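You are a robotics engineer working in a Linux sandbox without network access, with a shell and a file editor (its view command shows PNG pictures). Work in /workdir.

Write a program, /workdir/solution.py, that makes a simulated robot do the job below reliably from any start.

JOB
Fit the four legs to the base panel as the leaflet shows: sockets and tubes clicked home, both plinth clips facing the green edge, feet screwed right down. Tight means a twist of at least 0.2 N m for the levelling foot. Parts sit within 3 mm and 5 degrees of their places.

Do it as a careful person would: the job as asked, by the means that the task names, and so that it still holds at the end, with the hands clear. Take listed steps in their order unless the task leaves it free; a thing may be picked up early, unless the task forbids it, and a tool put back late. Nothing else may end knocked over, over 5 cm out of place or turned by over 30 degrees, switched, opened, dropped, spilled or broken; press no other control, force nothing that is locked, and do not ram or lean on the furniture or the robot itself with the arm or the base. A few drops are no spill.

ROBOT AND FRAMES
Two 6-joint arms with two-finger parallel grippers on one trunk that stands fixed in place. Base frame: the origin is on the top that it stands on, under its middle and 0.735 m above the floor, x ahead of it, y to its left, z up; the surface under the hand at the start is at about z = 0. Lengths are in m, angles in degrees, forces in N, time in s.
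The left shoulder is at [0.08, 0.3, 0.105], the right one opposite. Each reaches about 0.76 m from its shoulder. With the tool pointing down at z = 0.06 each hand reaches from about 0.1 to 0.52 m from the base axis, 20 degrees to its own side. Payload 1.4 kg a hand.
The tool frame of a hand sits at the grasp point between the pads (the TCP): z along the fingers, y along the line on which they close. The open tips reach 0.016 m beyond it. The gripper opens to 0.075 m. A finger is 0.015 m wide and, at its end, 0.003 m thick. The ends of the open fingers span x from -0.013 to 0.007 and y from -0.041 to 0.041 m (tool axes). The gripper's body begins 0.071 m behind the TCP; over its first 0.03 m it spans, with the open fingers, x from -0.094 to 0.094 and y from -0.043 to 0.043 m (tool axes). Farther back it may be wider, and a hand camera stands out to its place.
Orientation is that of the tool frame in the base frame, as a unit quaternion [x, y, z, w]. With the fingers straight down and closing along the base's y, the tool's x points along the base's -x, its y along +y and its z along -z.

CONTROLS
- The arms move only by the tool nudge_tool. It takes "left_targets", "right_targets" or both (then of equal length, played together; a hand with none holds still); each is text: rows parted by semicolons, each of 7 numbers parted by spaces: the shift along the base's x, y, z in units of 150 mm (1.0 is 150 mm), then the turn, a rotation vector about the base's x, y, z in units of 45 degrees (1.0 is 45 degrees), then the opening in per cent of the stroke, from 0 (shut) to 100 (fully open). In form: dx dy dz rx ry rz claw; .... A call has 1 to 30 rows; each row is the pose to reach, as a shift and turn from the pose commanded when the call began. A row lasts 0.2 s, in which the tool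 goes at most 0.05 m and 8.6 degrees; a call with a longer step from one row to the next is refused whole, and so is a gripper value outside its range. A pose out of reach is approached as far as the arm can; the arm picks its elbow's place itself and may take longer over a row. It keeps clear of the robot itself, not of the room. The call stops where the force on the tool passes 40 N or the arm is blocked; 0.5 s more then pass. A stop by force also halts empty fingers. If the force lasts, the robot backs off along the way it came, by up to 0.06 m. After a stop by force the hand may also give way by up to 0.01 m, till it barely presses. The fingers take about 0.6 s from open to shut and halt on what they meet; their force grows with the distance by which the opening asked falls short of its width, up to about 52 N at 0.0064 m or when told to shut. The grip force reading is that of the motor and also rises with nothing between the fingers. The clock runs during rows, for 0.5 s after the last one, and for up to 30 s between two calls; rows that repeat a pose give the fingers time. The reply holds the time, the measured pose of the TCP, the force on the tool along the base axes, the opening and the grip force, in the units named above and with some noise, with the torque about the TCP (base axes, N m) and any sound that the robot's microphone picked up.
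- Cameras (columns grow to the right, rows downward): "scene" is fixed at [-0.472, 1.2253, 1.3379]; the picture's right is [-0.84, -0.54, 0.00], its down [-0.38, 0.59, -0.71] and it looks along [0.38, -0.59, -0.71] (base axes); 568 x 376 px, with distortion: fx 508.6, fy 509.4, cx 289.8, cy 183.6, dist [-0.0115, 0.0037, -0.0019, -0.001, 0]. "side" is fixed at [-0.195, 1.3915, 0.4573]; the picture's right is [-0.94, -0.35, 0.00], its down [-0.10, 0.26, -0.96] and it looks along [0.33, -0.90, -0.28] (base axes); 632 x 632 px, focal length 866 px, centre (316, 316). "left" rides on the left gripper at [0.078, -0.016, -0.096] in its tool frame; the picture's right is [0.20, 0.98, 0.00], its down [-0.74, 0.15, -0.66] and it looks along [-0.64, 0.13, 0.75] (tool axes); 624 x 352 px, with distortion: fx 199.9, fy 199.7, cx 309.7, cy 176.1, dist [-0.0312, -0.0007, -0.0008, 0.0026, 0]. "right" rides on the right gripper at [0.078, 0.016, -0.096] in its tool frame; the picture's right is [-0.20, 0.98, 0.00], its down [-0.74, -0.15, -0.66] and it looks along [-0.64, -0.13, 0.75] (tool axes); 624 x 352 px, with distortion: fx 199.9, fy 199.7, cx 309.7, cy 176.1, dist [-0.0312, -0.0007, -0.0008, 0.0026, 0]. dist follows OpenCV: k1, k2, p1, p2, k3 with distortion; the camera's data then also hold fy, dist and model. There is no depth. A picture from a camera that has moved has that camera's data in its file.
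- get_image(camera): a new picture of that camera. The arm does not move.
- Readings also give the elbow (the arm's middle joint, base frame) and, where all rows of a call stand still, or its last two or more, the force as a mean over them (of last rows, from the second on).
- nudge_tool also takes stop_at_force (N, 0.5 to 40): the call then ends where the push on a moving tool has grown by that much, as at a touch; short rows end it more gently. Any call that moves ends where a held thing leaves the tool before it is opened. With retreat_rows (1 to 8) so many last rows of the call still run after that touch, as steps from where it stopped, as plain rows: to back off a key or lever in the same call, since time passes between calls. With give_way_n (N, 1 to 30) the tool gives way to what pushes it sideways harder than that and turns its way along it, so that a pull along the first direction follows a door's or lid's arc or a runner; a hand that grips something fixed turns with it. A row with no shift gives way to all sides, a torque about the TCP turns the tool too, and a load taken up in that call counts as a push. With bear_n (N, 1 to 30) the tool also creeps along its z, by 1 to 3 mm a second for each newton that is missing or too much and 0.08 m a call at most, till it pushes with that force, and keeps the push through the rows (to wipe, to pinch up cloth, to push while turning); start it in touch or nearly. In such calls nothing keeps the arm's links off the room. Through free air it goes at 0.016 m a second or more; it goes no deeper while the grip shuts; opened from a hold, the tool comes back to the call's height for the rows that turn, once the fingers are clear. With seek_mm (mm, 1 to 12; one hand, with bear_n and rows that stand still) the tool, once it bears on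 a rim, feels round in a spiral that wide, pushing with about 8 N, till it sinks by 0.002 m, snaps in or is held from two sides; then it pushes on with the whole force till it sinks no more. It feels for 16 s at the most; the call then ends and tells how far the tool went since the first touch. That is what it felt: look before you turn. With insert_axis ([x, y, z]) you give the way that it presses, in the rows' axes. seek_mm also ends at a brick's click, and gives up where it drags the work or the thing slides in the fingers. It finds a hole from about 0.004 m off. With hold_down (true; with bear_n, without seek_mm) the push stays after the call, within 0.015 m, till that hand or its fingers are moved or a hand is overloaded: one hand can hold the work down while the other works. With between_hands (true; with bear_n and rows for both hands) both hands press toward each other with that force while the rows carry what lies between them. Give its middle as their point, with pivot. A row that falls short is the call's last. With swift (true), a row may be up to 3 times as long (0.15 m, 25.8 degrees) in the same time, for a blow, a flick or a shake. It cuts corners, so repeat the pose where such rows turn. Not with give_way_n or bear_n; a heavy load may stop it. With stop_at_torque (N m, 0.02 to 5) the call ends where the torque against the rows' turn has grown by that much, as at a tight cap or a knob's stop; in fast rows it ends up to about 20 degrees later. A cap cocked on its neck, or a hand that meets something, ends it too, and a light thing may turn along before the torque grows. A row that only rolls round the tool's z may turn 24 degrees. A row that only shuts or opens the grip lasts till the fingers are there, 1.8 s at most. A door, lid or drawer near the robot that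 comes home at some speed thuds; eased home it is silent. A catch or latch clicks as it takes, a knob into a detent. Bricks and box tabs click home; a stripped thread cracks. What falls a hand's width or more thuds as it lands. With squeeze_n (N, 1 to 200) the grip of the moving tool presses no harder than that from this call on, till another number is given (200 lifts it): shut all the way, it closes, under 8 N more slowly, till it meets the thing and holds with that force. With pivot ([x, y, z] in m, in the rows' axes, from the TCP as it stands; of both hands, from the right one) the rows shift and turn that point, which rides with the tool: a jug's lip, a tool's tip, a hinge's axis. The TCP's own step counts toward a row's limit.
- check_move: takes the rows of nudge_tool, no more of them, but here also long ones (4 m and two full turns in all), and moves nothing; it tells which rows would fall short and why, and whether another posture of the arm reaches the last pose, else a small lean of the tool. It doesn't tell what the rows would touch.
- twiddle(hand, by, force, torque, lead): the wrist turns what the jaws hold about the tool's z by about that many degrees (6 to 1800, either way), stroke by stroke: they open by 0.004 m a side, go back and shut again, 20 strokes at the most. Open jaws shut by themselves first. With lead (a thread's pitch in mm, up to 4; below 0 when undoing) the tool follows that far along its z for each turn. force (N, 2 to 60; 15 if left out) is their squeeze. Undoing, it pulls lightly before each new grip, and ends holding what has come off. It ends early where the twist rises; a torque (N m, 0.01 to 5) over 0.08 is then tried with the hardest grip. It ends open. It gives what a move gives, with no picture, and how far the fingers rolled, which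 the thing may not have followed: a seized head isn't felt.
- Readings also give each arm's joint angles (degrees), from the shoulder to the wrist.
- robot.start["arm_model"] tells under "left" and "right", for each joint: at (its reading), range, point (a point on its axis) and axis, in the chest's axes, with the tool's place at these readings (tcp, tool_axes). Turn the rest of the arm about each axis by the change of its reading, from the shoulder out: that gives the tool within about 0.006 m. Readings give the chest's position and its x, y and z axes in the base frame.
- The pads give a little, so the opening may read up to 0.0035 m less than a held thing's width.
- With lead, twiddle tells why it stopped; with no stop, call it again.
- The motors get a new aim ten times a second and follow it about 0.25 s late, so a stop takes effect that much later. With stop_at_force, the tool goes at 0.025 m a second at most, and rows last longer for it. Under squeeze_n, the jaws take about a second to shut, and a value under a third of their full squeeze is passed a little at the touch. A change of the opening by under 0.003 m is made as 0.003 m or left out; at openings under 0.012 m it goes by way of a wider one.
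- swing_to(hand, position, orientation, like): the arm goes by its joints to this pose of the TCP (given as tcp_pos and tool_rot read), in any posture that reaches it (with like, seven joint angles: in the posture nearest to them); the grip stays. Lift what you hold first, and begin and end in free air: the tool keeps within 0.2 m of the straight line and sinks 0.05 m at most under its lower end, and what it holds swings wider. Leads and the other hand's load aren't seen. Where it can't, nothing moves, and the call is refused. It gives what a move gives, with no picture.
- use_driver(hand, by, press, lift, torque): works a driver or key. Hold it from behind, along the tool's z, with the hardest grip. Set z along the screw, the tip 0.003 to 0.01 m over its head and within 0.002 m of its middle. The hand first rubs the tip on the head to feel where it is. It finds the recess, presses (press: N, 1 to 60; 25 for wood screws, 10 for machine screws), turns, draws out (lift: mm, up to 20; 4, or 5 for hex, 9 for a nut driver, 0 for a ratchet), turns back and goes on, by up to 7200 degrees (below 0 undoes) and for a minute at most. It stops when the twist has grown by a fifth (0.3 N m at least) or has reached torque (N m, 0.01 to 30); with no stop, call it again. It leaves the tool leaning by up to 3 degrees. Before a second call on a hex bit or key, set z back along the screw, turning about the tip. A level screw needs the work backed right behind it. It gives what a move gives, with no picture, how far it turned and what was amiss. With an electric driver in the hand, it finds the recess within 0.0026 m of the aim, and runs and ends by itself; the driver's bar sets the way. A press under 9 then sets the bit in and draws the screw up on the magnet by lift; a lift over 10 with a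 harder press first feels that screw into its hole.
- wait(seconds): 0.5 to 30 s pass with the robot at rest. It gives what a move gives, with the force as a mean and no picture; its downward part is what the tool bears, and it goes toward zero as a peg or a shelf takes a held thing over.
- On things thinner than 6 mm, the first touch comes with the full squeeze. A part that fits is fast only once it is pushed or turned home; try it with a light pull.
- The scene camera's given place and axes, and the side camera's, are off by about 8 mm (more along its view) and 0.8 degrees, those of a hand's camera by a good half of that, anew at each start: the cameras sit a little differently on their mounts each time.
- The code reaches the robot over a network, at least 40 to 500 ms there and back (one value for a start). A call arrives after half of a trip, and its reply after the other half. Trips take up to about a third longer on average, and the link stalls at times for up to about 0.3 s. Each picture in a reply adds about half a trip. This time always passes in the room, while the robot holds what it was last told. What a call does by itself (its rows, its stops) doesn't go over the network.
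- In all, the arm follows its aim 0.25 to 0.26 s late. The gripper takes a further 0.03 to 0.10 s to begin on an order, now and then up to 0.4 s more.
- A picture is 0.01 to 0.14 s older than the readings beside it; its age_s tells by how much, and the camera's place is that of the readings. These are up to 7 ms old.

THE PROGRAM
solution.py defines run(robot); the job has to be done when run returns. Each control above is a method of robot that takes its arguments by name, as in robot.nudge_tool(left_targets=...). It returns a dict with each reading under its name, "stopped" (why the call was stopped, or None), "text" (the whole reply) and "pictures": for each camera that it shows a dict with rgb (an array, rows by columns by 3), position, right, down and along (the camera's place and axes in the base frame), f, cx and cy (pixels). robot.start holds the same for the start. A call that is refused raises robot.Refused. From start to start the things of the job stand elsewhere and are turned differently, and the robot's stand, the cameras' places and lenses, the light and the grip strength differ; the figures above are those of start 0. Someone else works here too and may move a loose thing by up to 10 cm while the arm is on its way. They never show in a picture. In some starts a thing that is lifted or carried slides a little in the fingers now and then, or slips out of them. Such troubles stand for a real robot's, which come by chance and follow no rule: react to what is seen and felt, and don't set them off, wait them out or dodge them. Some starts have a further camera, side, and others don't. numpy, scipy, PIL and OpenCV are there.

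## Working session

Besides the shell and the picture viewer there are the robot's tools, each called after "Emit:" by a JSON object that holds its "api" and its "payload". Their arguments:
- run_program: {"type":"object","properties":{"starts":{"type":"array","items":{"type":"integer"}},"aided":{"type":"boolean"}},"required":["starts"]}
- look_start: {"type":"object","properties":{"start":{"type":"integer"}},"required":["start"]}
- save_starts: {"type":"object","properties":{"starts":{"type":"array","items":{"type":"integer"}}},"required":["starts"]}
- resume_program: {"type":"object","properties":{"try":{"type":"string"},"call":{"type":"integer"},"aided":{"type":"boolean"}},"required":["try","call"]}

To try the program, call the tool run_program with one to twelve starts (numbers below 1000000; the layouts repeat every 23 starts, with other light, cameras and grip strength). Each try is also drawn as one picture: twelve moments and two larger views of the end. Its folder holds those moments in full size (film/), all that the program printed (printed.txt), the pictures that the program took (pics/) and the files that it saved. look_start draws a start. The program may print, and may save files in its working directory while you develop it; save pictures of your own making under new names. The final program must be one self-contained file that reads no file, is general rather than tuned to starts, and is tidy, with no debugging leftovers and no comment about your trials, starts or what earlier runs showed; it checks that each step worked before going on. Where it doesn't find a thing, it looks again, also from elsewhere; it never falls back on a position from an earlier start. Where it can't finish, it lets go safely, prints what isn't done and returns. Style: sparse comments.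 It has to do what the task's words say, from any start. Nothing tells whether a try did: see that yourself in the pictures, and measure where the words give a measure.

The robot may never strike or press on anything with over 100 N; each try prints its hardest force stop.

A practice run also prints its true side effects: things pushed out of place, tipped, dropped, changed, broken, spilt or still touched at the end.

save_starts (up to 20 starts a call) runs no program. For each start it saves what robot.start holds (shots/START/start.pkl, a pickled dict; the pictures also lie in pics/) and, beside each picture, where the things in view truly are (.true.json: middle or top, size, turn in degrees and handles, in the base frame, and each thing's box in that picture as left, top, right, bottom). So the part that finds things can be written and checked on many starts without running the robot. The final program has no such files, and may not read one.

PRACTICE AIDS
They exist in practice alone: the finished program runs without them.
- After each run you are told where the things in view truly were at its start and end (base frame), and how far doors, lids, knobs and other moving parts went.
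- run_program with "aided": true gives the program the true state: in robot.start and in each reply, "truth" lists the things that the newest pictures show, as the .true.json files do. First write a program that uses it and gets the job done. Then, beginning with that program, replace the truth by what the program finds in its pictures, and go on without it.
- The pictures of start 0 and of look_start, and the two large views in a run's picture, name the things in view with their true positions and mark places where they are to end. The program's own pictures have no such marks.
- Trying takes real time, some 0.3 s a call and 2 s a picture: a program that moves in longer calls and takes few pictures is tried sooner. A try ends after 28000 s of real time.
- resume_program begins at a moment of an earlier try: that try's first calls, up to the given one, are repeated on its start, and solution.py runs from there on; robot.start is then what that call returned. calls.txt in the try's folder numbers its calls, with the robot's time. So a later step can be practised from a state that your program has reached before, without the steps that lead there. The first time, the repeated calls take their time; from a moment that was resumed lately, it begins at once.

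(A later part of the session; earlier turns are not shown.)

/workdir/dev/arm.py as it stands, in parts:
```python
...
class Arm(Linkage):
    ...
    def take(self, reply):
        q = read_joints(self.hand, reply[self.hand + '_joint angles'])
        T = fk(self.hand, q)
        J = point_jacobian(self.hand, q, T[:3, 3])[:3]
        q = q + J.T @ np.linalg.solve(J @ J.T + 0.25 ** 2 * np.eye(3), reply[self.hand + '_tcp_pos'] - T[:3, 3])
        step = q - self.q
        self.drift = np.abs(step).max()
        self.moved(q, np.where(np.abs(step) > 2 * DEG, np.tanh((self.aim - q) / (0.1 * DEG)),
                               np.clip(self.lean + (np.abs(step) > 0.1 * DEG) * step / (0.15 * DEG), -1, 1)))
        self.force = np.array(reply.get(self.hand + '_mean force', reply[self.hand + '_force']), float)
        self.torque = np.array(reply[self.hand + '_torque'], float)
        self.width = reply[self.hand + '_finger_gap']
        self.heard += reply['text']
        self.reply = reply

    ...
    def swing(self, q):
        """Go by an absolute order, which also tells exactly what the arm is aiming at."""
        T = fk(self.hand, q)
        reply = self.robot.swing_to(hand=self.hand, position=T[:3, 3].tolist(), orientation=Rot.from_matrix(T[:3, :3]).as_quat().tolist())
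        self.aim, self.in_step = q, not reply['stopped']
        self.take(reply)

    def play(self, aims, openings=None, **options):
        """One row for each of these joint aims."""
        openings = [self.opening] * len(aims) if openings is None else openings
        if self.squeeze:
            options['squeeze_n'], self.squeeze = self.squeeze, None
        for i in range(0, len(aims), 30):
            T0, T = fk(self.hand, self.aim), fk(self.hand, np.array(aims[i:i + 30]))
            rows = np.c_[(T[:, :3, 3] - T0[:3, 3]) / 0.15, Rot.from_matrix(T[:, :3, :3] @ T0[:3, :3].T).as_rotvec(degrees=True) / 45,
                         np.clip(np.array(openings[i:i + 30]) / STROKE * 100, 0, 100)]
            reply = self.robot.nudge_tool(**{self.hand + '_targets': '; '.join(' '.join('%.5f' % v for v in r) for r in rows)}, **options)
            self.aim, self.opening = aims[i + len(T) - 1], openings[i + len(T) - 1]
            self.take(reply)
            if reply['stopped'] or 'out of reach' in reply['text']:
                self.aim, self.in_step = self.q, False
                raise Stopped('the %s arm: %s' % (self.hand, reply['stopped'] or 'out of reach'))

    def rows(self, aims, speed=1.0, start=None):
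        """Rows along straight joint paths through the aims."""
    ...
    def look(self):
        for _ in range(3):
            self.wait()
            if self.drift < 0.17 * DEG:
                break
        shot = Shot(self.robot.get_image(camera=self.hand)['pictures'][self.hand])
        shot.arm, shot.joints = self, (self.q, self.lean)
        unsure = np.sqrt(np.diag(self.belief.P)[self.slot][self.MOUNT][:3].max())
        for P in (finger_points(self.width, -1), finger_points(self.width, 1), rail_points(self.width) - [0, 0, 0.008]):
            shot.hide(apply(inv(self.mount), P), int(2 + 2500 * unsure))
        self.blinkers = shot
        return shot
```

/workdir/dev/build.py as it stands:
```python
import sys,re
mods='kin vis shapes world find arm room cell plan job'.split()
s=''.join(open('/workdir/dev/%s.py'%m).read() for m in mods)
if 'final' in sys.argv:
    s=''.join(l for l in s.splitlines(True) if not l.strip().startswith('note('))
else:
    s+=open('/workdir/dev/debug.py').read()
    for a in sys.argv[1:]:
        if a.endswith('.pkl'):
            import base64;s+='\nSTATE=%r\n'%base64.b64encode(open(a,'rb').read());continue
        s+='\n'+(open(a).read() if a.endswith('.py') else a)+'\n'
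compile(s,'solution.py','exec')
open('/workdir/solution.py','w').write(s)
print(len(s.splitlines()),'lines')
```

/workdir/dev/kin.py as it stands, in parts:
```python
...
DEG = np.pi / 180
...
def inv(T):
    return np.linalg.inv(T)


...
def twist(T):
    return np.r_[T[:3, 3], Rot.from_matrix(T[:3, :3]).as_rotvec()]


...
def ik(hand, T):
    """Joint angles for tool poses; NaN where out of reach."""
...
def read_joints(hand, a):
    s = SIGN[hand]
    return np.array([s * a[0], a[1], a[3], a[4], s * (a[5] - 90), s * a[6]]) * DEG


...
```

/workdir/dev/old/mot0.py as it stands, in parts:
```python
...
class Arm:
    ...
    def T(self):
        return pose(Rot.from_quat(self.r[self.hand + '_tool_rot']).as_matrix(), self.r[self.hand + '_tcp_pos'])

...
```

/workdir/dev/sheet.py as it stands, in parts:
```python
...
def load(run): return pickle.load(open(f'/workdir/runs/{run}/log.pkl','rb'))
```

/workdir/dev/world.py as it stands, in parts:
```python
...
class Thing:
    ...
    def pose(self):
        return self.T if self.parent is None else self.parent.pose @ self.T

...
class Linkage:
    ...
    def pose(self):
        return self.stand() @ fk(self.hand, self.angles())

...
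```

```bash
cd /workdir/dev; python3 build.py
```

```text
1646 lines
```

Emit:
{"api": "run_program", "payload": {"starts": [3,5,7,12], "aided": true}}

```text
start 3: the program ran to its end; ended at 975 s after 668 calls; force stops 0; side effects: none; picture: runs/012_start3/film.png
truly, at the start (base frame, m): plinth clip middle [0.389, 0.453, 0.009], turned -23.0 degrees; plinth clip middle [0.529, -0.314, 0.009], turned 160.0 degrees; leg socket middle [0.141, 0.195, 0.022], turned 0.0 degrees; leg tube middle [0.218, 0.447, 0.017], turned -133.0 degrees; levelling foot middle [0.556, 0.361, 0.021], turned -87.0 degrees; leg socket middle [0.128, -0.126, 0.022], turned -27.0 degrees; leg tube middle [0.23, -0.34, 0.017], turned -93.0 degrees; levelling foot middle [0.459, -0.194, 0.021], turned 78.0 degrees; leg socket middle [0.412, 0.276, 0.028], turned -94.0 degrees; leg tube middle [0.352, 0.367, 0.017], turned 3.0 degrees; levelling foot middle [0.665, 0.381, 0.021], turned 33.0 degrees; leg socket middle [0.334, -0.21, 0.022], turned -101.0 degrees; leg tube middle [0.418, -0.301, 0.017], turned -92.0 degrees; levelling foot middle [0.542, -0.217, 0.021], turned 96.0 degrees; square cream tile middle [0.249, 0.654, 0.009], turned 0.0 degrees; long green tile middle [0.14, 0.654, 0.009], turned 0.0 degrees
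truly, at the end (base frame, m): plinth clip middle [0.389, 0.453, 0.009], turned -23.0 degrees; plinth clip middle [0.529, -0.314, 0.009], turned 160.0 degrees; leg socket middle [0.275, 0.151, 0.043], turned -25.0 degrees; leg tube middle [0.218, 0.447, 0.017], turned -133.0 degrees; levelling foot middle [0.556, 0.361, 0.021], turned -87.0 degrees; leg socket middle [0.456, -0.03, 0.046], turned -151.0 degrees; leg tube middle [0.23, -0.34, 0.017], turned -93.0 degrees; levelling foot middle [0.459, -0.194, 0.021], turned 78.0 degrees; leg socket middle [0.453, 0.152, 0.049], turned -96.0 degrees; leg tube middle [0.352, 0.367, 0.017], turned 3.0 degrees; levelling foot middle [0.665, 0.381, 0.021], turned 33.0 degrees; leg socket middle [0.275, -0.03, 0.047], turned -116.0 degrees; leg tube middle [0.418, -0.301, 0.017], turned -92.0 degrees; levelling foot middle [0.542, -0.217, 0.021], turned 96.0 degrees; socket block middle [0.366, 0.279, 0.009], turned -94.0 degrees; square cream tile middle [0.249, 0.654, 0.009], turned 0.0 degrees
Not done: gave up: None

start 5: the program ran to its end; ended at 508 s after 304 calls; force stops 0; side effects: lg tube2 is still touched; picture: runs/012_start5/film.png
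truly, at the start (base frame, m): plinth clip middle [0.444, 0.475, 0.009], turned 90.0 degrees; plinth clip middle [0.569, -0.129, 0.009], turned -6.0 degrees; leg socket middle [0.175, 0.428, 0.022], turned -154.0 degrees; leg tube middle [0.303, 0.468, 0.017], turned -30.0 degrees; levelling foot middle [0.511, 0.61, 0.021], turned 72.0 degrees; leg socket middle [0.192, -0.043, 0.028], turned -94.0 degrees; leg tube middle [0.245, -0.13, 0.017], turned -42.0 degrees; levelling foot middle [0.116, -0.149, 0.021], turned -15.0 degrees; leg socket middle [0.441, 0.373, 0.022], turned 116.0 degrees; leg tube middle [0.364, 0.595, 0.017], turned -58.0 degrees; levelling foot middle [0.235, 0.568, 0.021], turned 2.0 degrees; leg socket middle [0.284, -0.049, 0.028], turned -94.0 degrees; leg tube middle [0.413, -0.188, 0.017], turned 157.0 degrees; levelling foot middle [0.43, -0.083, 0.021], turned 147.0 degrees; face plate middle [0.44, -0.375, 0.022], turned -90.0 degrees; plate rest middle [0.36, -0.375, 0.009], turned -90.0 degrees
truly, at the end (base frame, m): plinth clip middle [0.444, 0.475, 0.009], turned 90.0 degrees; plinth clip middle [0.569, -0.129, 0.009], turned -6.0 degrees; leg socket middle [0.275, 0.25, 0.028], turned 27.0 degrees; leg tube middle [0.303, 0.468, 0.017], turned -30.0 degrees; levelling foot middle [0.511, 0.61, 0.021], turned 72.0 degrees; leg socket middle [0.274, 0.08, 0.028], turned -64.0 degrees; leg tube middle [0.454, 0.081, 0.077], turned -67.0 degrees; levelling foot middle [0.116, -0.149, 0.021], turned -15.0 degrees; leg socket middle [0.454, 0.08, 0.029], turned 46.0 degrees; leg tube middle [0.364, 0.595, 0.017], turned -58.0 degrees; levelling foot middle [0.235, 0.568, 0.021], turned 2.0 degrees; leg socket middle [0.455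, 0.249, 0.028], turned -47.0 degrees; leg tube middle [0.413, -0.188, 0.017], turned 157.0 degrees; levelling foot middle [0.43, -0.083, 0.021], turned 147.0 degrees; base panel middle [0.365, 0.165, 0.009], turned -90.0 degrees; leg leaflet middle [0.625, 0.155, 0.133], turned -90.0 degrees
Not done: gave up: the right arm found no clear way

start 7: the program ran to its end; ended at 304 s after 207 calls; force stops 0; side effects: lg socket2 is still touched; picture: runs/012_start7/film.png
truly, at the start (base frame, m): plinth clip middle [0.444, 0.449, 0.009], turned -167.0 degrees; plinth clip middle [0.533, -0.313, 0.009], turned 99.0 degrees; leg socket middle [0.24, 0.253, 0.028], turned -83.0 degrees; leg tube middle [0.213, 0.376, 0.054], turned -62.0 degrees; levelling foot middle [0.415, 0.251, 0.021], turned -91.0 degrees; leg socket middle [0.183, -0.137, 0.022], turned -102.0 degrees; leg tube middle [0.284, -0.341, 0.017], turned 143.0 degrees; levelling foot middle [0.512, -0.155, 0.021], turned -135.0 degrees; leg socket middle [0.331, 0.264, 0.028], turned -83.0 degrees; leg tube middle [0.331, 0.461, 0.017], turned 150.0 degrees; levelling foot middle [0.131, 0.391, 0.021], turned 49.0 degrees; leg socket middle [0.334, -0.145, 0.028], turned -84.0 degrees; leg tube middle [0.26, -0.244, 0.017], turned -15.0 degrees; levelling foot middle [0.422, -0.207, 0.021], turned -84.0 degrees; socket block middle [0.285, 0.258, 0.009], turned -83.0 degrees; socket block middle [0.289, -0.149, 0.009], turned -84.0 degrees
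truly, at the end (base frame, m): plinth clip middle [0.444, 0.449, 0.009], turned -167.0 degrees; plinth clip middle [0.533, -0.313, 0.009], turned 99.0 degrees; leg socket middle [0.24, 0.253, 0.028], turned -83.0 degrees; leg tube middle [0.213, 0.376, 0.054], turned -62.0 degrees; levelling foot middle [0.415, 0.251, 0.021], turned -91.0 degrees; leg socket middle [0.454, -0.028, 0.044], turned 138.0 degrees; leg tube middle [0.284, -0.341, 0.017], turned 143.0 degrees; levelling foot middle [0.512, -0.155, 0.021], turned -135.0 degrees; leg socket middle [0.331, 0.264, 0.028], turned -83.0 degrees; leg tube middle [0.331, 0.461, 0.017], turned 150.0 degrees; levelling foot middle [0.131, 0.391, 0.021], turned 49.0 degrees; leg socket middle [0.334, -0.145, 0.028], turned -84.0 degrees; leg tube middle [0.26, -0.244, 0.017], turned -15.0 degrees; levelling foot middle [0.422, -0.207, 0.021], turned -84.0 degrees; base panel middle [0.367, 0.061, 0.019], turned -92.0 degrees; socket block middle [0.289, -0.149, 0.009], turned -84.0 degrees
  r = _umath_linalg.det(a, signature=signature)
alg/_linalg.py", line 1862, in svd
    u, s, vh = gufunc(a, signature=signature)
               ~~~~~~^^^^^^^^^^^^^^^^^^^^^^^^
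    raise LinAlgError("SVD did not converge")
numpy.linalg.LinAlgError: SVD did not converge

start 12: the program ran to its end; ended at 458 s after 297 calls; force stops 0; side effects: lg tube3 is still touched; picture: runs/012_start12/film.png
truly, at the start (base frame, m): plinth clip middle [0.539, 0.444, 0.009], turned 131.0 degrees; plinth clip middle [0.573, -0.125, 0.009], turned -12.0 degrees; leg socket middle [0.314, 0.476, 0.022], turned -175.0 degrees; leg tube middle [0.192, 0.454, 0.017], turned 51.0 degrees; levelling foot middle [0.65, 0.546, 0.021], turned 65.0 degrees; leg socket middle [0.168, -0.061, 0.028], turned -91.0 degrees; leg tube middle [0.09, -0.108, 0.017], turned 158.0 degrees; levelling foot middle [0.238, -0.161, 0.021], turned -171.0 degrees; leg socket middle [0.425, 0.374, 0.028], turned -127.0 degrees; leg tube middle [0.304, 0.595, 0.017], turned -171.0 degrees; levelling foot middle [0.475, 0.57, 0.021], turned -22.0 degrees; leg socket middle [0.395, -0.042, 0.022], turned -160.0 degrees; leg tube middle [0.387, -0.166, 0.017], turned 113.0 degrees; levelling foot middle [0.493, -0.233, 0.021], turned -49.0 degrees; face plate middle [0.44, -0.375, 0.022], turned -90.0 degrees; plate rest middle [0.36, -0.375, 0.009], turned -90.0 degrees
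truly, at the end (base frame, m): plinth clip middle [0.539, 0.444, 0.009], turned 131.0 degrees; plinth clip middle [0.573, -0.125, 0.009], turned -12.0 degrees; leg socket middle [0.275, 0.25, 0.028], turned 179.0 degrees; leg tube middle [0.192, 0.454, 0.017], turned 51.0 degrees; levelling foot middle [0.65, 0.546, 0.021], turned 65.0 degrees; leg socket middle [0.459, 0.246, 0.038], turned -43.0 degrees; leg tube middle [0.09, -0.108, 0.017], turned 158.0 degrees; levelling foot middle [0.238, -0.161, 0.021], turned -171.0 degrees; leg socket middle [0.455, 0.08, 0.029], turned 175.0 degrees; leg tube middle [0.456, 0.081, 0.078], turned -144.0 degrees; levelling foot middle [0.475, 0.57, 0.021], turned -22.0 degrees; leg socket middle [0.274, 0.08, 0.028], turned -148.0 degrees; leg tube middle [0.387, -0.166, 0.017], turned 113.0 degrees; levelling foot middle [0.493, -0.233, 0.021], turned -49.0 degrees; base panel middle [0.365, 0.165, 0.009], turned -90.0 degrees; leg leaflet middle [0.634, 0.165, 0.133], turned -90.0 degrees
Not done: gave up: the left arm found no clear way
```

```bash
cd /workdir/runs; grep -A2000 choose 012_start5/notes.txt | grep -v -e '  align' -e travel -e choose -e checkpoint -e fits | cut -c1-170 | head -110
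```

```text
97 #57 reach left socket [0.436 0.372 0.022] tilt 10
119 #67 gripped 0.0407 [-1.3 -0.5 0.4 -0.8 -0.4 -3.8]
122 #70 in hand 0.0407 [1.5 -0.1 -0.8 0.5 0.2 2.8] True
122 #70 deliver 2 0.08259
128 #74 in hand 0.0407 [1.5 -0.1 -0.9 0.1 0.2 1.5] True
131 #77 in hand 0.0407 [1.6 -0.1 -0.9 0.1 -0.0 1.4] True
135 #81 in hand 0.0407 [1.7 -0.2 -0.8 0.1 -0.1 1.6] True
135 #81 hover [-0.7 0.5 17.5 0.3 0.1]
138 #82 sunk [-0.3 -0.4 9.8 -0.4 0.6] [-2.6 1.4 -0.7]
139 #83 push 0 [-0.0 -0.1 6.8 0.2 0.2] [2.6 -1.1 5.5] 0.0407
141 #84 push 4 [0.3 -0.1 4.5 0.1 0.1] [1.5 -0.6 7.5] 0.0407
143 #85 push 8 [0.5 -0.0 2.7 0.1 0.1] [-0.5 0.0 9.2] 0.0407
145 #86 push 12 [0.9 -0.2 1.6 -0.0 0.2] [0.8 -0.4 13.0] 0.0407
146 #87 push 17 [1.1 -0.3 0.3 -0.0 0.2] [-1.5 0.2 15.0] 0.0407
148 #88 said ['heard: snap']
148 #88 push 22 [1.2 -0.1 -3.6 -0.4 0.3] [-2.2 1.5 18.9] 0.0407
150 #89 push 28 [1.5 -0.2 -4.6 -0.5 0.3] [-1.4 1.0 24.6] 0.0407
152 #90 push 35 [4.3 -1.2 -11.4 -1.4 0.6] [0.3 0.8 29.8] 0.0407
156 #91 eased [0.446 0.448 -0.437 -0.201 -0.046] [1.2 -0.7 2.2]
158 #93 in hand 0.0407 [1.6 -0.1 -0.9 0.3 -0.1 2.5] True
158 #93 seen [-0.449 0.053 -0.125 -0.131 -0.125] [1.6 -1.0 1.2]
164 #98 left [-0.296 0.159 -0.477 -0.251 0.045]
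164 #98 truth [0.449 0.078 0.028] ([0.455, 0.08, 0.028], 46.0, 0)
164 #98 reach left socket [0.276 -0.05 0.028] tilt 10
181 #110 gripped 0.0418 [0.3 0.2 -1.5 0.1 0.2 0.7]
184 #113 in hand 0.0418 [0.1 -0.1 0.7 -0.4 -0.7 -2.6] True
184 #113 deliver 3 0.003091
189 #116 in hand 0.0418 [0.2 -0.1 0.7 -0.3 -0.8 -2.2] True
192 #119 in hand 0.0418 [0.3 -0.1 0.6 -0.3 -0.9 -2.3] True
196 #123 in hand 0.0418 [0.3 -0.1 0.6 -0.2 -1.0 -2.1] True
200 #127 in hand 0.0418 [0.3 -0.0 0.6 -0.2 -1.0 -1.9] True
203 #130 in hand 0.0418 [0.3 -0.0 0.6 -0.2 -1.0 -1.7] True
203 #130 hover [-1.2 -0.2 17.4 0.5 -0.3]
205 #131 sunk [0.1 1.0 9.9 -0.6 -0.3] [-1.6 0.3 1.0]
207 #132 push 0 [-0.1 0.6 8.0 0.1 -0.3] [1.8 -0.9 6.2] 0.0418
209 #133 push 4 [0.3 1.0 5.6 0.2 -0.3] [1.2 -0.3 6.8] 0.0418
210 #134 push 8 [0.4 0.6 4.7 0.1 -0.2] [0.0 -0.2 9.4] 0.0418
212 #135 push 12 [0.7 1.1 3.4 0.1 -0.3] [1.0 0.2 13.9] 0.0418
214 #136 push 17 [0.7 0.7 2.3 0.1 -0.2] [0.5 -0.0 17.0] 0.0418
215 #137 push 22 [1.1 0.7 1.1 -0.1 -0.2] [-1.7 -0.0 21.1] 0.0418
217 #138 said ['heard: snap']
217 #138 push 28 [3.2 0.1 -4.9 -0.8 -0.2] [-0.4 -0.3 24.7] 0.0418
219 #139 push 35 [4.3 -0.1 -9.6 -1.4 -0.1] [-0.0 -0.1 29.8] 0.0418
223 #140 eased [-0.15 -0.267 0.073 0.059 -0.2] [-0.24 -0.49 0.99]
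224 #142 in hand 0.0418 [0.2 -0.0 0.6 -0.1 -0.9 -1.3] True
224 #142 seen [-0.345 -0.122 0.159 0.001 -0.277] [-0.14 -0.38 0.15]
229 #146 left [-0.168 0.094 -0.132 -0.205 -0.172]
229 #146 truth [0.45 0.249 0.028] ([0.455, 0.25, 0.028], -46.0, 1)
229 #146 reach left socket [0.184 -0.043 0.028] tilt 10
243 #155 gripped 0.0407 [-1.3 0.1 -0.7 -0.5 -0.3 0.1]
246 #158 in hand 0.0407 [1.8 -0.0 0.7 0.1 -0.2 -0.3] True
246 #158 deliver 0 0.01314
250 #161 in hand 0.0407 [1.8 0.0 0.7 0.2 -0.3 -0.1] True
254 #165 in hand 0.0407 [1.8 0.0 0.7 0.3 -0.4 0.1] True
258 #169 in hand 0.0407 [1.9 0.0 0.6 0.2 -0.5 -0.1] True
262 #173 in hand 0.0407 [1.9 0.0 0.6 0.3 -0.5 -0.0] True
262 #173 hover [-0.9 0.6 16.8 -0.2 0.1]
265 #174 sunk [0.2 0.2 9.8 -1.2 0.8] [-0.5 0.6 1.1]
267 #175 push 0 [0.5 0.1 6.0 -0.5 0.3] [1.1 -1.1 5.2] 0.0407
268 #176 push 4 [0.5 0.1 5.2 -0.3 0.1] [0.8 -0.8 7.9] 0.0407
270 #177 push 8 [0.7 -0.1 4.2 -0.3 0.1] [0.3 -0.7 11.3] 0.0407
272 #178 push 12 [0.8 -0.1 3.0 -0.4 0.1] [0.1 -0.6 14.0] 0.0407
273 #179 push 17 [0.898 -0.402 0.061 -0.338 -0.037] [-0.2 -0.6 15.9] 0.0407
275 #180 said ['heard: snap']
275 #180 push 22 [1.2 -0.4 -1.6 -0.4 0.0] [-1.1 0.9 19.4] 0.0407
276 #181 push 28 [2.9 -1.8 -3.5 -0.7 0.3] [-0.9 0.8 24.7] 0.0407
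278 #182 push 35 [4.1 -2.7 -6.9 -1.1 0.8] [-1.3 0.7 29.9] 0.0407
281 #183 eased [0.319 0.369 0.108 -0.137 -0.126] [0.1 0.4 1.4]
283 #185 in hand 0.0407 [1.8 0.0 0.5 0.3 -0.3 0.2] True
283 #185 seen [0.105 -0.06 0.222 -0.309 0.088] [0.54 -0.74 0.67]
288 #189 left [0.025 -0.001 -0.113 -0.316 0.2]
288 #189 truth [0.269 0.08 0.028] ([0.275, 0.08, 0.028], -64.0, 0)
288 #189 reach left socket [0.169 0.429 0.022] tilt 10
294 #192 TROUBLE the socket has moved
314 #206 found socket 0.9554 [0.15 0.525 0.022] [-0.117 0.447 0.887]
314 #206 reach left socket [0.15 0.526 0.022] tilt 20
329 #216 gripped 0.0418 [0.3 0.5 1.4 -0.4 0.7 -0.9]
333 #220 in hand 0.0418 [0.2 0.0 -1.6 0.4 -0.4 0.6] True
333 #220 deliver 1 0.427
342 #224 in hand 0.0418 [0.3 0.1 -1.7 0.6 -0.3 0.5] True
345 #227 in hand 0.0418 [0.3 0.1 -1.6 0.7 -0.3 0.7] True
349 #231 in hand 0.0418 [0.3 0.1 -1.6 0.8 -0.3 0.7] True
354 #236 in hand 0.0418 [0.3 0.2 -1.6 0.9 -0.3 0.7] True
354 #236 hover [-3.0 0.1 19.1 1.2 -0.3]
357 #237 sunk [0.2 0.3 9.8 -1.1 0.0] [-0.6 0.0 2.1]
359 #238 push 0 [0.2 0.4 7.5 -0.2 -0.3] [0.0 1.0 7.0] 0.0418
361 #239 push 4 [0.4 0.4 5.8 -0.2 -0.3] [0.6 0.7 9.2] 0.0418
362 #240 push 8 [0.8 0.1 4.9 -0.2 -0.2] [-0.8 0.9 12.1] 0.0418
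364 #241 push 12 [1.2 -0.2 4.1 -0.3 -0.2] [-0.8 0.5 14.8] 0.0418
366 #242 push 17 [1.5 -0.2 3.0 -0.3 -0.1] [-0.2 0.3 18.6] 0.0418
367 #243 said ['heard: snap']
367 #243 push 22 [2.7 -0.7 -1.7 -0.5 0.0] [0.4 0.4 19.7] 0.0418
369 #244 push 28 [5.3 -1.2 -4.6 -1.2 0.2] [-0.0 0.9 23.8] 0.0418
371 #245 push 35 [7.1 -1.6 -5.4 -1.5 0.3] [1.3 2.0 29.8] 0.0418
375 #246 eased [0.217 0.136 -0.025 0.074 -0.179] [-0.7 0.5 2.0]
376 #248 in hand 0.0418 [0.3 0.2 -1.6 0.9 -0.1 0.6] True
376 #248 seen [-0.001 0.071 0.168 -0.008 -0.059] [-1.4 0.6 1.7]
382 #253 left [0.046 -0.037 0.022 -0.249 0.358]
382 #253 truth [0.269 0.25 0.028] ([0.275, 0.25, 0.028], 27.0, 0)
382 #253 reach right tube [0.236 -0.131 0.017] tilt 70
407 #267 gripped 0.033 [0.23 0.457 0.325 -0.026 0.617 -0.206]
411 #271 in hand 0.033 [-0.348 0.312 -0.901 0.607 -0.684 -0.009] True
411 #271 deliver 2 1.731
420 #275 in hand 0.033 [-0.9 0.4 -0.0 1.3 -0.4 0.3] True
423 #278 in hand 0.033 [-0.9 0.4 0.1 1.5 -0.2 0.5] True
427 #282 in hand 0.033 [-0.8 0.5 -0.1 2.2 -0.0 0.7] True
427 #282 hover [-0.8 -0.8 32.4 1.5 0.5]
430 #283 sunk [0.0 -0.0 20.6 0.5 -0.0] [-0.69 -0.36 0.39]
432 #284 push 0 [-0.1 0.4 7.9 0.4 -0.1] [-0.2 -0.41 0.78] 0.033
434 #285 push 4 [0.56 0.286 -0.622 -0.011 -0.038] [1.0 -0.1 4.2] 0.033
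```

```bash
cd /workdir/runs; for s in 3 7 12; do echo == $s; grep -A2000 choose 012_start$s/notes.txt | grep -e TROUBLE -e reach -e sunk -e left.\\[.*\\]$ -e said -e found -e gone -e crash| grep -v travel | cut -c1-130 | head -42; done
```

```text
== 3
118 #67 reach right socket [0.129 -0.127 0.022] tilt 20
172 #95 sunk [0.1 -0.0 9.7 -0.1 -1.1] [-1.6 -1.6 -0.0]
183 #101 said ['heard: snap']
188 #103 said ['stops so far: 1', 'stopped in row 7 (right hand): the arm was blocked; the commanded pose is now the measured one'
188 #103 TROUBLE the right arm: stopped in row 7 (right hand): the arm was blocked; the commanded pose is now the measured one
189 #104 said ['stops so far: 1']
190 #105 said ['stops so far: 1']
192 #106 said ['stops so far: 1']
193 #107 said ['stops so far: 1']
194 #108 said ['stops so far: 1']
196 #109 said ['stops so far: 1']
198 #111 said ['stops so far: 1']
199 #112 said ['stops so far: 1']
201 #114 said ['stops so far: 1']
202 #115 said ['stops so far: 1']
204 #116 said ['stops so far: 1']
205 #117 said ['stops so far: 1']
206 #118 said ['stops so far: 1']
207 #119 said ['stops so far: 1']
208 #120 said ['stops so far: 1']
210 #121 said ['stops so far: 1']
211 #122 said ['stops so far: 1']
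212 #123 said ['stops so far: 1']
214 #124 said ['stops so far: 1']
215 #125 said ['stops so far: 1']
216 #126 said ['stops so far: 1']
218 #128 said ['stops so far: 1']
219 #129 said ['stops so far: 1']
221 #130 said ['stops so far: 1']
222 #131 said ['stops so far: 1']
223 #132 said ['stops so far: 1']
224 #133 said ['stops so far: 1']
226 #134 said ['stops so far: 1']
227 #135 said ['stops so far: 1']
228 #136 said ['stops so far: 1']
230 #137 said ['stops so far: 1']
231 #138 said ['stops so far: 1']
232 #139 said ['stops so far: 1']
233 #140 said ['stops so far: 1']
235 #142 said ['stops so far: 1']
236 #143 said ['stops so far: 1']
238 #144 said ['stops so far: 1']
== 7
107 #62 reach right socket [0.188 -0.139 0.022] tilt 20
157 #91 sunk [-0.4 -0.2 9.7 -0.6 -1.0] [-3.4 -2.2 -1.2]
170 #98 said ['heard: snap']
172 #99 said ['stops so far: 1', 'stopped in row 7 (right hand): the arm was blocked; the commanded pose is now the measured one']
172 #99 TROUBLE the right arm: stopped in row 7 (right hand): the arm was blocked; the commanded pose is now the measured one
173 #100 said ['stops so far: 1']
174 #101 said ['stops so far: 1']
176 #102 said ['stops so far: 1']
177 #103 said ['stops so far: 1']
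178 #104 said ['stops so far: 1']
180 #105 said ['stops so far: 1']
181 #106 said ['stops so far: 1']
183 #108 said ['stops so far: 1']
184 #109 said ['stops so far: 1']
185 #110 said ['stops so far: 1']
187 #112 said ['stops so far: 1']
188 #113 said ['stops so far: 1']
189 #114 said ['stops so far: 1']
190 #115 said ['stops so far: 1']
192 #116 said ['stops so far: 1']
193 #117 said ['stops so far: 1']
194 #118 said ['stops so far: 1']
195 #119 said ['stops so far: 1']
196 #120 said ['stops so far: 1']
197 #121 said ['stops so far: 1']
198 #122 said ['stops so far: 1']
200 #123 said ['stops so far: 1']
201 #124 said ['stops so far: 1']
202 #126 said ['stops so far: 1']
203 #127 said ['stops so far: 1']
205 #128 said ['stops so far: 1']
206 #129 said ['stops so far: 1']
207 #130 said ['stops so far: 1']
208 #131 said ['stops so far: 1']
209 #132 said ['stops so far: 1']
210 #133 said ['stops so far: 1']
212 #134 said ['stops so far: 1']
213 #135 said ['stops so far: 1']
214 #136 said ['stops so far: 1']
215 #137 said ['stops so far: 1']
216 #138 said ['stops so far: 1']
218 #140 said ['stops so far: 1']
== 12
98 #62 reach left socket [0.417 0.382 0.028] tilt 10
135 #88 sunk [-0.4 -0.5 11.2 -0.5 0.4] [-2.1 0.9 -0.5]
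145 #94 said ['heard: snap']
160 #104 left [-0.7 0.4 -1.1 -0.2 0.2]
160 #104 reach left socket [0.165 -0.057 0.028] tilt 10
189 #129 sunk [3.9 -1.1 10.5 -1.2 -0.7] [-1.3 0.4 3.5]
211 #144 left [3.4 -0.2 11.5 0.0 -0.4]
211 #144 reach right socket [0.392 -0.035 0.022] tilt 10
256 #181 sunk [-0.4 0.6 9.3 -0.4 -1.0] [-1.1 -1.8 0.4]
266 #187 said ['heard: snap']
280 #197 left [-0.424 -0.17 -0.775 0.004 -0.323]
280 #197 reach left socket [0.304 0.483 0.022] tilt 10
318 #224 sunk [-0.2 -0.3 9.1 -1.2 -0.1] [-0.6 0.2 2.0]
328 #231 said ['heard: snap']
339 #240 left [-0.243 -0.15 -0.559 -0.012 -0.157]
339 #240 reach left tube [0.293 0.603 0.017] tilt -45
382 #275 sunk [-0.4 -0.2 24.7 0.7 0.6] [-0.6 1.6 0.4]
397 #282 said ['heard: snap']
400 #283 said ['stops so far: 1', 'stopped in row 10 (left hand): the arm was blocked; the commanded pose is now the measured one'
400 #283 TROUBLE the left arm: stopped in row 10 (left hand): the arm was blocked; the commanded pose is now the measured one
401 #284 said ['stops so far: 1']
403 #285 said ['stops so far: 1']
404 #286 said ['stops so far: 1']
404 #287 said ['stops so far: 1']
404 #287 TROUBLE the left arm found no clear way
414 #288 said ['stops so far: 1']
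415 #289 said ['stops so far: 1']
415 #289 TROUBLE the left arm found no clear way
425 #290 said ['stops so far: 1']
426 #291 said ['stops so far: 1']
426 #291 TROUBLE the left arm found no clear way
435 #292 said ['stops so far: 1']
436 #293 said ['stops so far: 1']
436 #293 TROUBLE the left arm found no clear way
446 #294 said ['stops so far: 1']
447 #295 said ['stops so far: 1']
447 #295 TROUBLE the left arm found no clear way
457 #296 said ['stops so far: 1']
458 #297 said ['stops so far: 1']
458 #297 TROUBLE the left arm found no clear way
```

```bash
cd /workdir/runs; f() { awk -v a=$2 -v b=$3 '$1>=a && $1<=b' $1/notes.txt | grep -v -e "so far: 1'\]" | cut -c1-${4:-150}; }; f 012_start5 434 460; echo; f 012_start12 168 200; echo; f 012_start12 380 400; echo;  f 012_start3 172 190
```

```text
434 #285 push 4 [0.56 0.286 -0.622 -0.011 -0.038] [1.0 -0.1 4.2] 0.033
436 #286 push 8 [0.6 0.7 -2.4 -0.2 -0.1] [2.5 -0.7 9.9] 0.033
438 #287 push 12 [1.2 1.6 -3.6 -0.3 -0.4] [-0.8 -0.0 10.5] 0.033
441 #288 said ['heard: snap']
441 #288 push 17 [1.5 1.9 -6.3 -0.5 -0.7] [-0.4 0.2 16.5] 0.033
443 #289 push 22 [2.3 2.8 -8.0 -0.5 -1.1] [-0.2 0.1 20.2] 0.033
446 #290 said ['stops so far: 1', 'stopped in row 9 (right hand): the arm was blocked; the commanded pose is now the measured one']
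446 #290 TROUBLE the right arm: stopped in row 9 (right hand): the arm was blocked; the commanded pose is now the measured one
450 #293 deliver 2 2.662
451 #294 travel right [28.1 54.2 39.9 65.8 -71.8 -72.8] None
451 #294 TROUBLE the right arm found no clear way

168 #109   align [-0.681 0.511 0.729 0.066 -0.217 -0.001] [0.2 0.4 1.2 -1.1 0.1 0.4]
170 #112 fits v040 p56/1.00/1.5 t149/0.90/1.7 f79/1.00/1.5 s65/0.92/1.8 s32/0.75/1.2 s101/1.00/1.7
170 #112   align [-0.892 0.587 -0.609 0.119 -0.18 0.126] [0.228 0.402 0.744 -0.692 0.077 0.442]
173 #114 gripped 0.0421 [1.5 -0.8 1.2 -0.5 0.6 -0.7]
175 #117 fits v041 p59/1.00/0.6 t134/0.91/1.2 f43/1.00/1.4 s60/0.97/1.6 s48/0.79/0.5 s57/1.00/1.0
175 #117 in hand 0.0421 [-2.0 -0.1 -1.4 0.5 -0.8 2.6] True
175 #117 deliver 3 0.099
175 #117 travel left [-6.0 26.5 80.9 60.6 4.1 2.9] 2
180 #120 fits v042 p40/1.00/0.4! s78/0.97/1.3 c90/0.81/0.8 f32/0.97/1.7 f48/1.00/0.7 s73/0.96/0.4
180 #120 in hand 0.0421 [-2.0 -0.1 -1.2 0.4 -0.9 2.8] True
182 #123 fits v043 p33/1.00/0.7! s81/1.00/1.6 c90/0.81/1.0 f28/0.96/1.0 f48/0.98/0.7 s73/1.00/0.3
182 #123 in hand 0.0421 [-2.0 -0.1 -1.3 0.4 -1.1 2.4] True
182 #123   align [3.9 -6.3 -1.2 -0.1 -1.0 -0.1] [-0.4 -0.0 1.2 -1.1 0.3 -0.5]
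184 #124   align [-2.7 -1.0 0.3 0.5 -0.4 -0.0] [-0.2 1.0 0.3 -0.6 0.7 -0.3]
185 #125   align [-2.2 0.4 0.1 0.6 -0.5 -0.1] [-0.1 -1.5 1.3 -0.5 0.3 -0.4]
186 #126   align [-0.866 -0.781 0.317 0.582 -0.527 -0.085] [-0.2 -1.7 1.4 -0.3 0.3 0.7]
187 #128 fits v044 p33/1.00/3.6! s82/0.95/2.1 c90/0.79/3.0 f22/0.95/1.1 s73/1.00/0.2
187 #128 in hand 0.0421 [-2.0 -0.1 -1.3 0.4 -1.2 2.4] True
187 #128   align [-0.783 -0.521 0.745 0.626 -0.406 -0.065] [-0.2 -1.7 1.4 -0.4 0.3 0.6]
187 #128 hover [-1.4 -0.1 15.8 -0.2 -0.9]
189 #129 sunk [3.9 -1.1 10.5 -1.2 -0.7] [-1.3 0.4 3.5]
191 #130 push 0 [3.5 -0.7 10.8 -0.7 -0.7] [1.3 -0.1 7.3] 0.0421
192 #131 push 4 [3.7 -0.2 10.2 -0.5 -0.6] [0.2 0.1 8.9] 0.0421
194 #132 push 8 [3.8 -0.5 9.6 -0.4 -0.6] [0.7 -0.2 13.6] 0.0421
195 #133 push 12 [4.0 -0.4 8.8 -0.4 -0.5] [-0.1 -0.3 16.6] 0.0421
197 #134 push 17 [4.0 -0.8 7.8 -0.4 -0.5] [-0.0 -0.0 20.3] 0.0421
198 #135 push 22 [4.7 -0.8 6.3 -0.6 -0.5] [-0.5 0.1 24.7] 0.0421
200 #136 push 28 [6.6 -1.0 2.0 -1.2 -0.3] [-0.5 0.1 28.5] 0.0421

380 #274 fits v069 p66/1.00/1.6 s15/1.00/0.6! s33/0.94/0.6 s58/0.24/0.5! s46/1.00/0.3 f39/0.95/0.6 t37/0.78/0.4
380 #274 in hand 0.0329 [-0.1 0.2 -0.3 2.3 1.5 -3.0] True
380 #274   align [-0.575 0.547 0.105 -0.02 -0.366 -0.094] [0.058 -0.529 0.201 -0.519 -0.301 -0.196]
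380 #274 hover [0.0 0.5 33.2 1.0 -0.3]
382 #275 sunk [-0.4 -0.2 24.7 0.7 0.6] [-0.6 1.6 0.4]
384 #276 push 0 [-1.7 0.2 10.7 1.4 0.1] [0.56 -0.25 0.41] 0.0329
386 #277 push 4 [-0.1 1.9 0.5 0.1 -0.7] [0.7 0.8 3.4] 0.0329
388 #278 push 8 [0.7 2.6 -1.9 -0.3 -0.9] [0.6 -0.1 7.1] 0.0329
390 #279 push 12 [1.0 2.6 -2.9 -0.5 -0.9] [0.2 -0.4 10.0] 0.0329
392 #280 push 17 [1.5 3.2 -4.9 -0.5 -1.2] [0.5 -0.9 16.9] 0.0329
394 #281 push 22 [2.5 3.4 -6.5 -0.9 -1.1] [0.5 0.1 19.0] 0.0329
397 #282 said ['heard: snap']
397 #282 push 28 [4.4 2.4 -10.4 -1.5 -0.9] [-1.3 -0.1 24.2] 0.0329
400 #283 said ['stops so far: 1', 'stopped in row 10 (left hand): the arm was blocked; the commanded pose is now the measured one']
400 #283 TROUBLE the left arm: stopped in row 10 (left hand): the arm was blocked; the commanded pose is now the measured one

172 #95 sunk [0.1 -0.0 9.7 -0.1 -1.1] [-1.6 -1.6 -0.0]
174 #96 push 0 [0.2 -0.1 6.4 0.2 -0.9] [2.4 1.4 5.3] 0.041
176 #97 push 4 [0.1 0.6 4.2 0.4 -0.7] [1.7 1.1 7.1] 0.041
177 #98 push 8 [0.5 0.5 3.6 0.3 -0.7] [0.6 0.8 8.8] 0.041
179 #99 push 12 [0.9 0.9 2.2 0.3 -0.9] [-0.7 -0.1 12.6] 0.041
181 #100 push 17 [1.3 1.4 -0.0 0.2 -0.9] [-0.2 0.1 17.6] 0.041
183 #101 said ['heard: snap']
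183 #101 push 22 [2.3 1.6 -4.3 -0.0 -1.0] [-0.4 -0.6 21.0] 0.041
186 #102 push 28 [3.4 3.4 -6.1 -0.6 -1.3] [-1.8 -1.6 25.9] 0.041
188 #103 said ['stops so far: 1', 'stopped in row 7 (right hand): the arm was blocked; the commanded pose is now the measured one']
188 #103 TROUBLE the right arm: stopped in row 7 (right hand): the arm was blocked; the commanded pose is now the measured one
```

```bash
cd /workdir/dev; cat > rep.py <<'E'
from off import *
def replies(run):
    out=[]
    with open('/workdir/runs/%s/replies.pkl'%run,'rb') as f:
        while True:
            try: out.append(pickle.load(f))
            except EOFError: return out
def track(run):
    cmd={};out=[]
    for n,name,kw,r in replies(run):
        if name=='get_image': continue
        h=None
        if name=='swing_to': h=kw['hand'];cmd[h]=pose(Rot.from_quat(kw['orientation']).as_matrix(),kw['position'])
        if name=='nudge_tool':
            h='left' if 'left_targets' in kw else 'right';rows=kw[h+'_targets'].split(';');v=np.array(rows[-1].split(),float)
            cmd[h]=pose(Rot.from_rotvec(v[3:6]*45*DEG).as_matrix()@cmd[h][:3,:3],cmd[h][:3,3]+v[:3]*.15)
        if h:
            T=pose(Rot.from_quat(r[h+'_tool_rot']).as_matrix(),r[h+'_tcp_pos'])
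            out.append((n,name,h,cmd[h],T,r,kw))
            if r['stopped']: cmd[h]=T
    return out
E
cat > t16.py <<'E'
from rep import *
for run in ('012_start3','012_start5','012_start7','012_start12'):
    for n,name,h,C,T,r,kw in track(run):
        d=np.linalg.norm(C[:3,3]-T[:3,3])
        if d>.095 and name=='nudge_tool': print(run[-2:],n,h[0],len(kw[h+'_targets'].split(';')),'%.0f mm %.1f deg'%(d*1e3,np.linalg.norm(twist(inv(T)@C)[3:])/DEG),((ik(h,C)-read_joints(h,r[h+'_joint angles']))/DEG).round(1),r[h+'_force'],(r['stopped'] or '')[:40])
E
python3 t16.py
```

```text
t3 102 r 7 104 mm 17.7 deg [-0.1  9.   5.   3.7 -0.9  0.6] [-0.9, -1.0, 25.2] 
t3 103 r 7 136 mm 23.5 deg [-0.1 11.6  6.8  5.1 -0.9  0.5] [0.7, 0.2, 3.8] stopped in row 7 (right hand): the arm w
t3 175 r 7 108 mm 17.6 deg [-0.1  9.6  5.3  2.6 -1.  -0.2] [-1.5, -1.5, 27.6] 
t3 176 r 7 144 mm 23.9 deg [-0.1 12.7  7.4  3.6 -1.1 -0.3] [0.2, 1.1, 3.4] stopped in row 5 (right hand): the arm w
t3 248 r 7 108 mm 17.2 deg [-0.1  9.2  6.   2.  -0.8 -0.3] [-0.6, 0.9, 29.7] 
t3 249 r 7 144 mm 23.6 deg [-0.1 12.6  7.5  3.4 -0.9 -0.3] [-0.4, 0.6, 2.7] stopped in row 4 (right hand): the arm w
t3 323 r 7 101 mm 16.9 deg [ 0.   8.9  4.8  3.1 -0.4 -0.5] [-1.2, -0.7, 24.8] 
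t3 324 r 7 134 mm 22.7 deg [ 0.  11.7  6.8  4.3 -0.4 -0.7] [-0.1, 0.9, 3.8] stopped in row 7 (right hand): the arm w
t3 397 r 7 101 mm 16.7 deg [-0.   8.6  5.4  2.8 -0.4 -0.6] [-3.1, -1.8, 25.0] 
t3 398 r 7 134 mm 22.6 deg [-0.  11.4  7.2  3.9 -0.3 -0.7] [0.6, 1.2, 4.7] stopped in row 7 (right hand): the arm w
t5 90 l 6 99 mm 14.0 deg [ 0.2  9.6  5.4 -1.   0.8 -0.4] [-1.1, 0.8, 30.6] 
t5 288 r 8 102 mm 18.1 deg [ 0.   5.6  3.4  3.2 13.1  0.3] [-0.5, -0.2, 16.6] 
t5 289 r 8 131 mm 23.2 deg [ 0.   7.5  4.2  4.2 16.8  0.3] [-0.5, 0.2, 19.8] 
t5 290 r 9 174 mm 31.2 deg [ 0.  10.4  4.7  6.8 22.4 -0.1] [-2.4, 1.1, 0.1] stopped in row 9 (right hand): the arm w
t7 98 r 7 107 mm 19.1 deg [-0.2  9.2  5.   4.9  0.2 -0.4] [1.2, -0.3, 25.8] 
t7 99 r 8 141 mm 25.5 deg [-0.2 11.8  7.1  6.7  0.7 -0.5] [0.8, 1.2, 3.2] stopped in row 7 (right hand): the arm w
t7 173 r 6 99 mm 16.2 deg [-0.1  9.   4.9  2.2  0.2 -0.4] [-0.3, -0.8, 26.3] 
t7 174 r 7 130 mm 21.7 deg [-0.1 11.5  7.1  3.   0.7 -0.4] [1.3, 2.7, 5.8] stopped in row 6 (right hand): the arm w
12 96 l 6 98 mm 14.1 deg [ 0.1  9.3  5.3 -0.6  1.3 -0.4] [-0.3, 0.6, 28.6] 
12 189 r 6 97 mm 14.8 deg [-0.2  9.7  5.3 -0.1  0.5  0.4] [-0.1, -0.1, 31.2] 
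12 281 l 8 105 mm 21.2 deg [-0.   6.   3.5  2.6 17.4  0.2] [0.2, 0.1, 19.1] 
12 282 l 9 130 mm 26.8 deg [-0.   7.4  4.4  3.  22.3  0.2] [-0.2, 0.3, 24.3] 
12 283 l 10 171 mm 35.0 deg [-0.1  9.7  6.3  3.3 29.3  0.4] [-0.3, -1.1, 2.5] stopped in row 10 (left hand): the arm w
```

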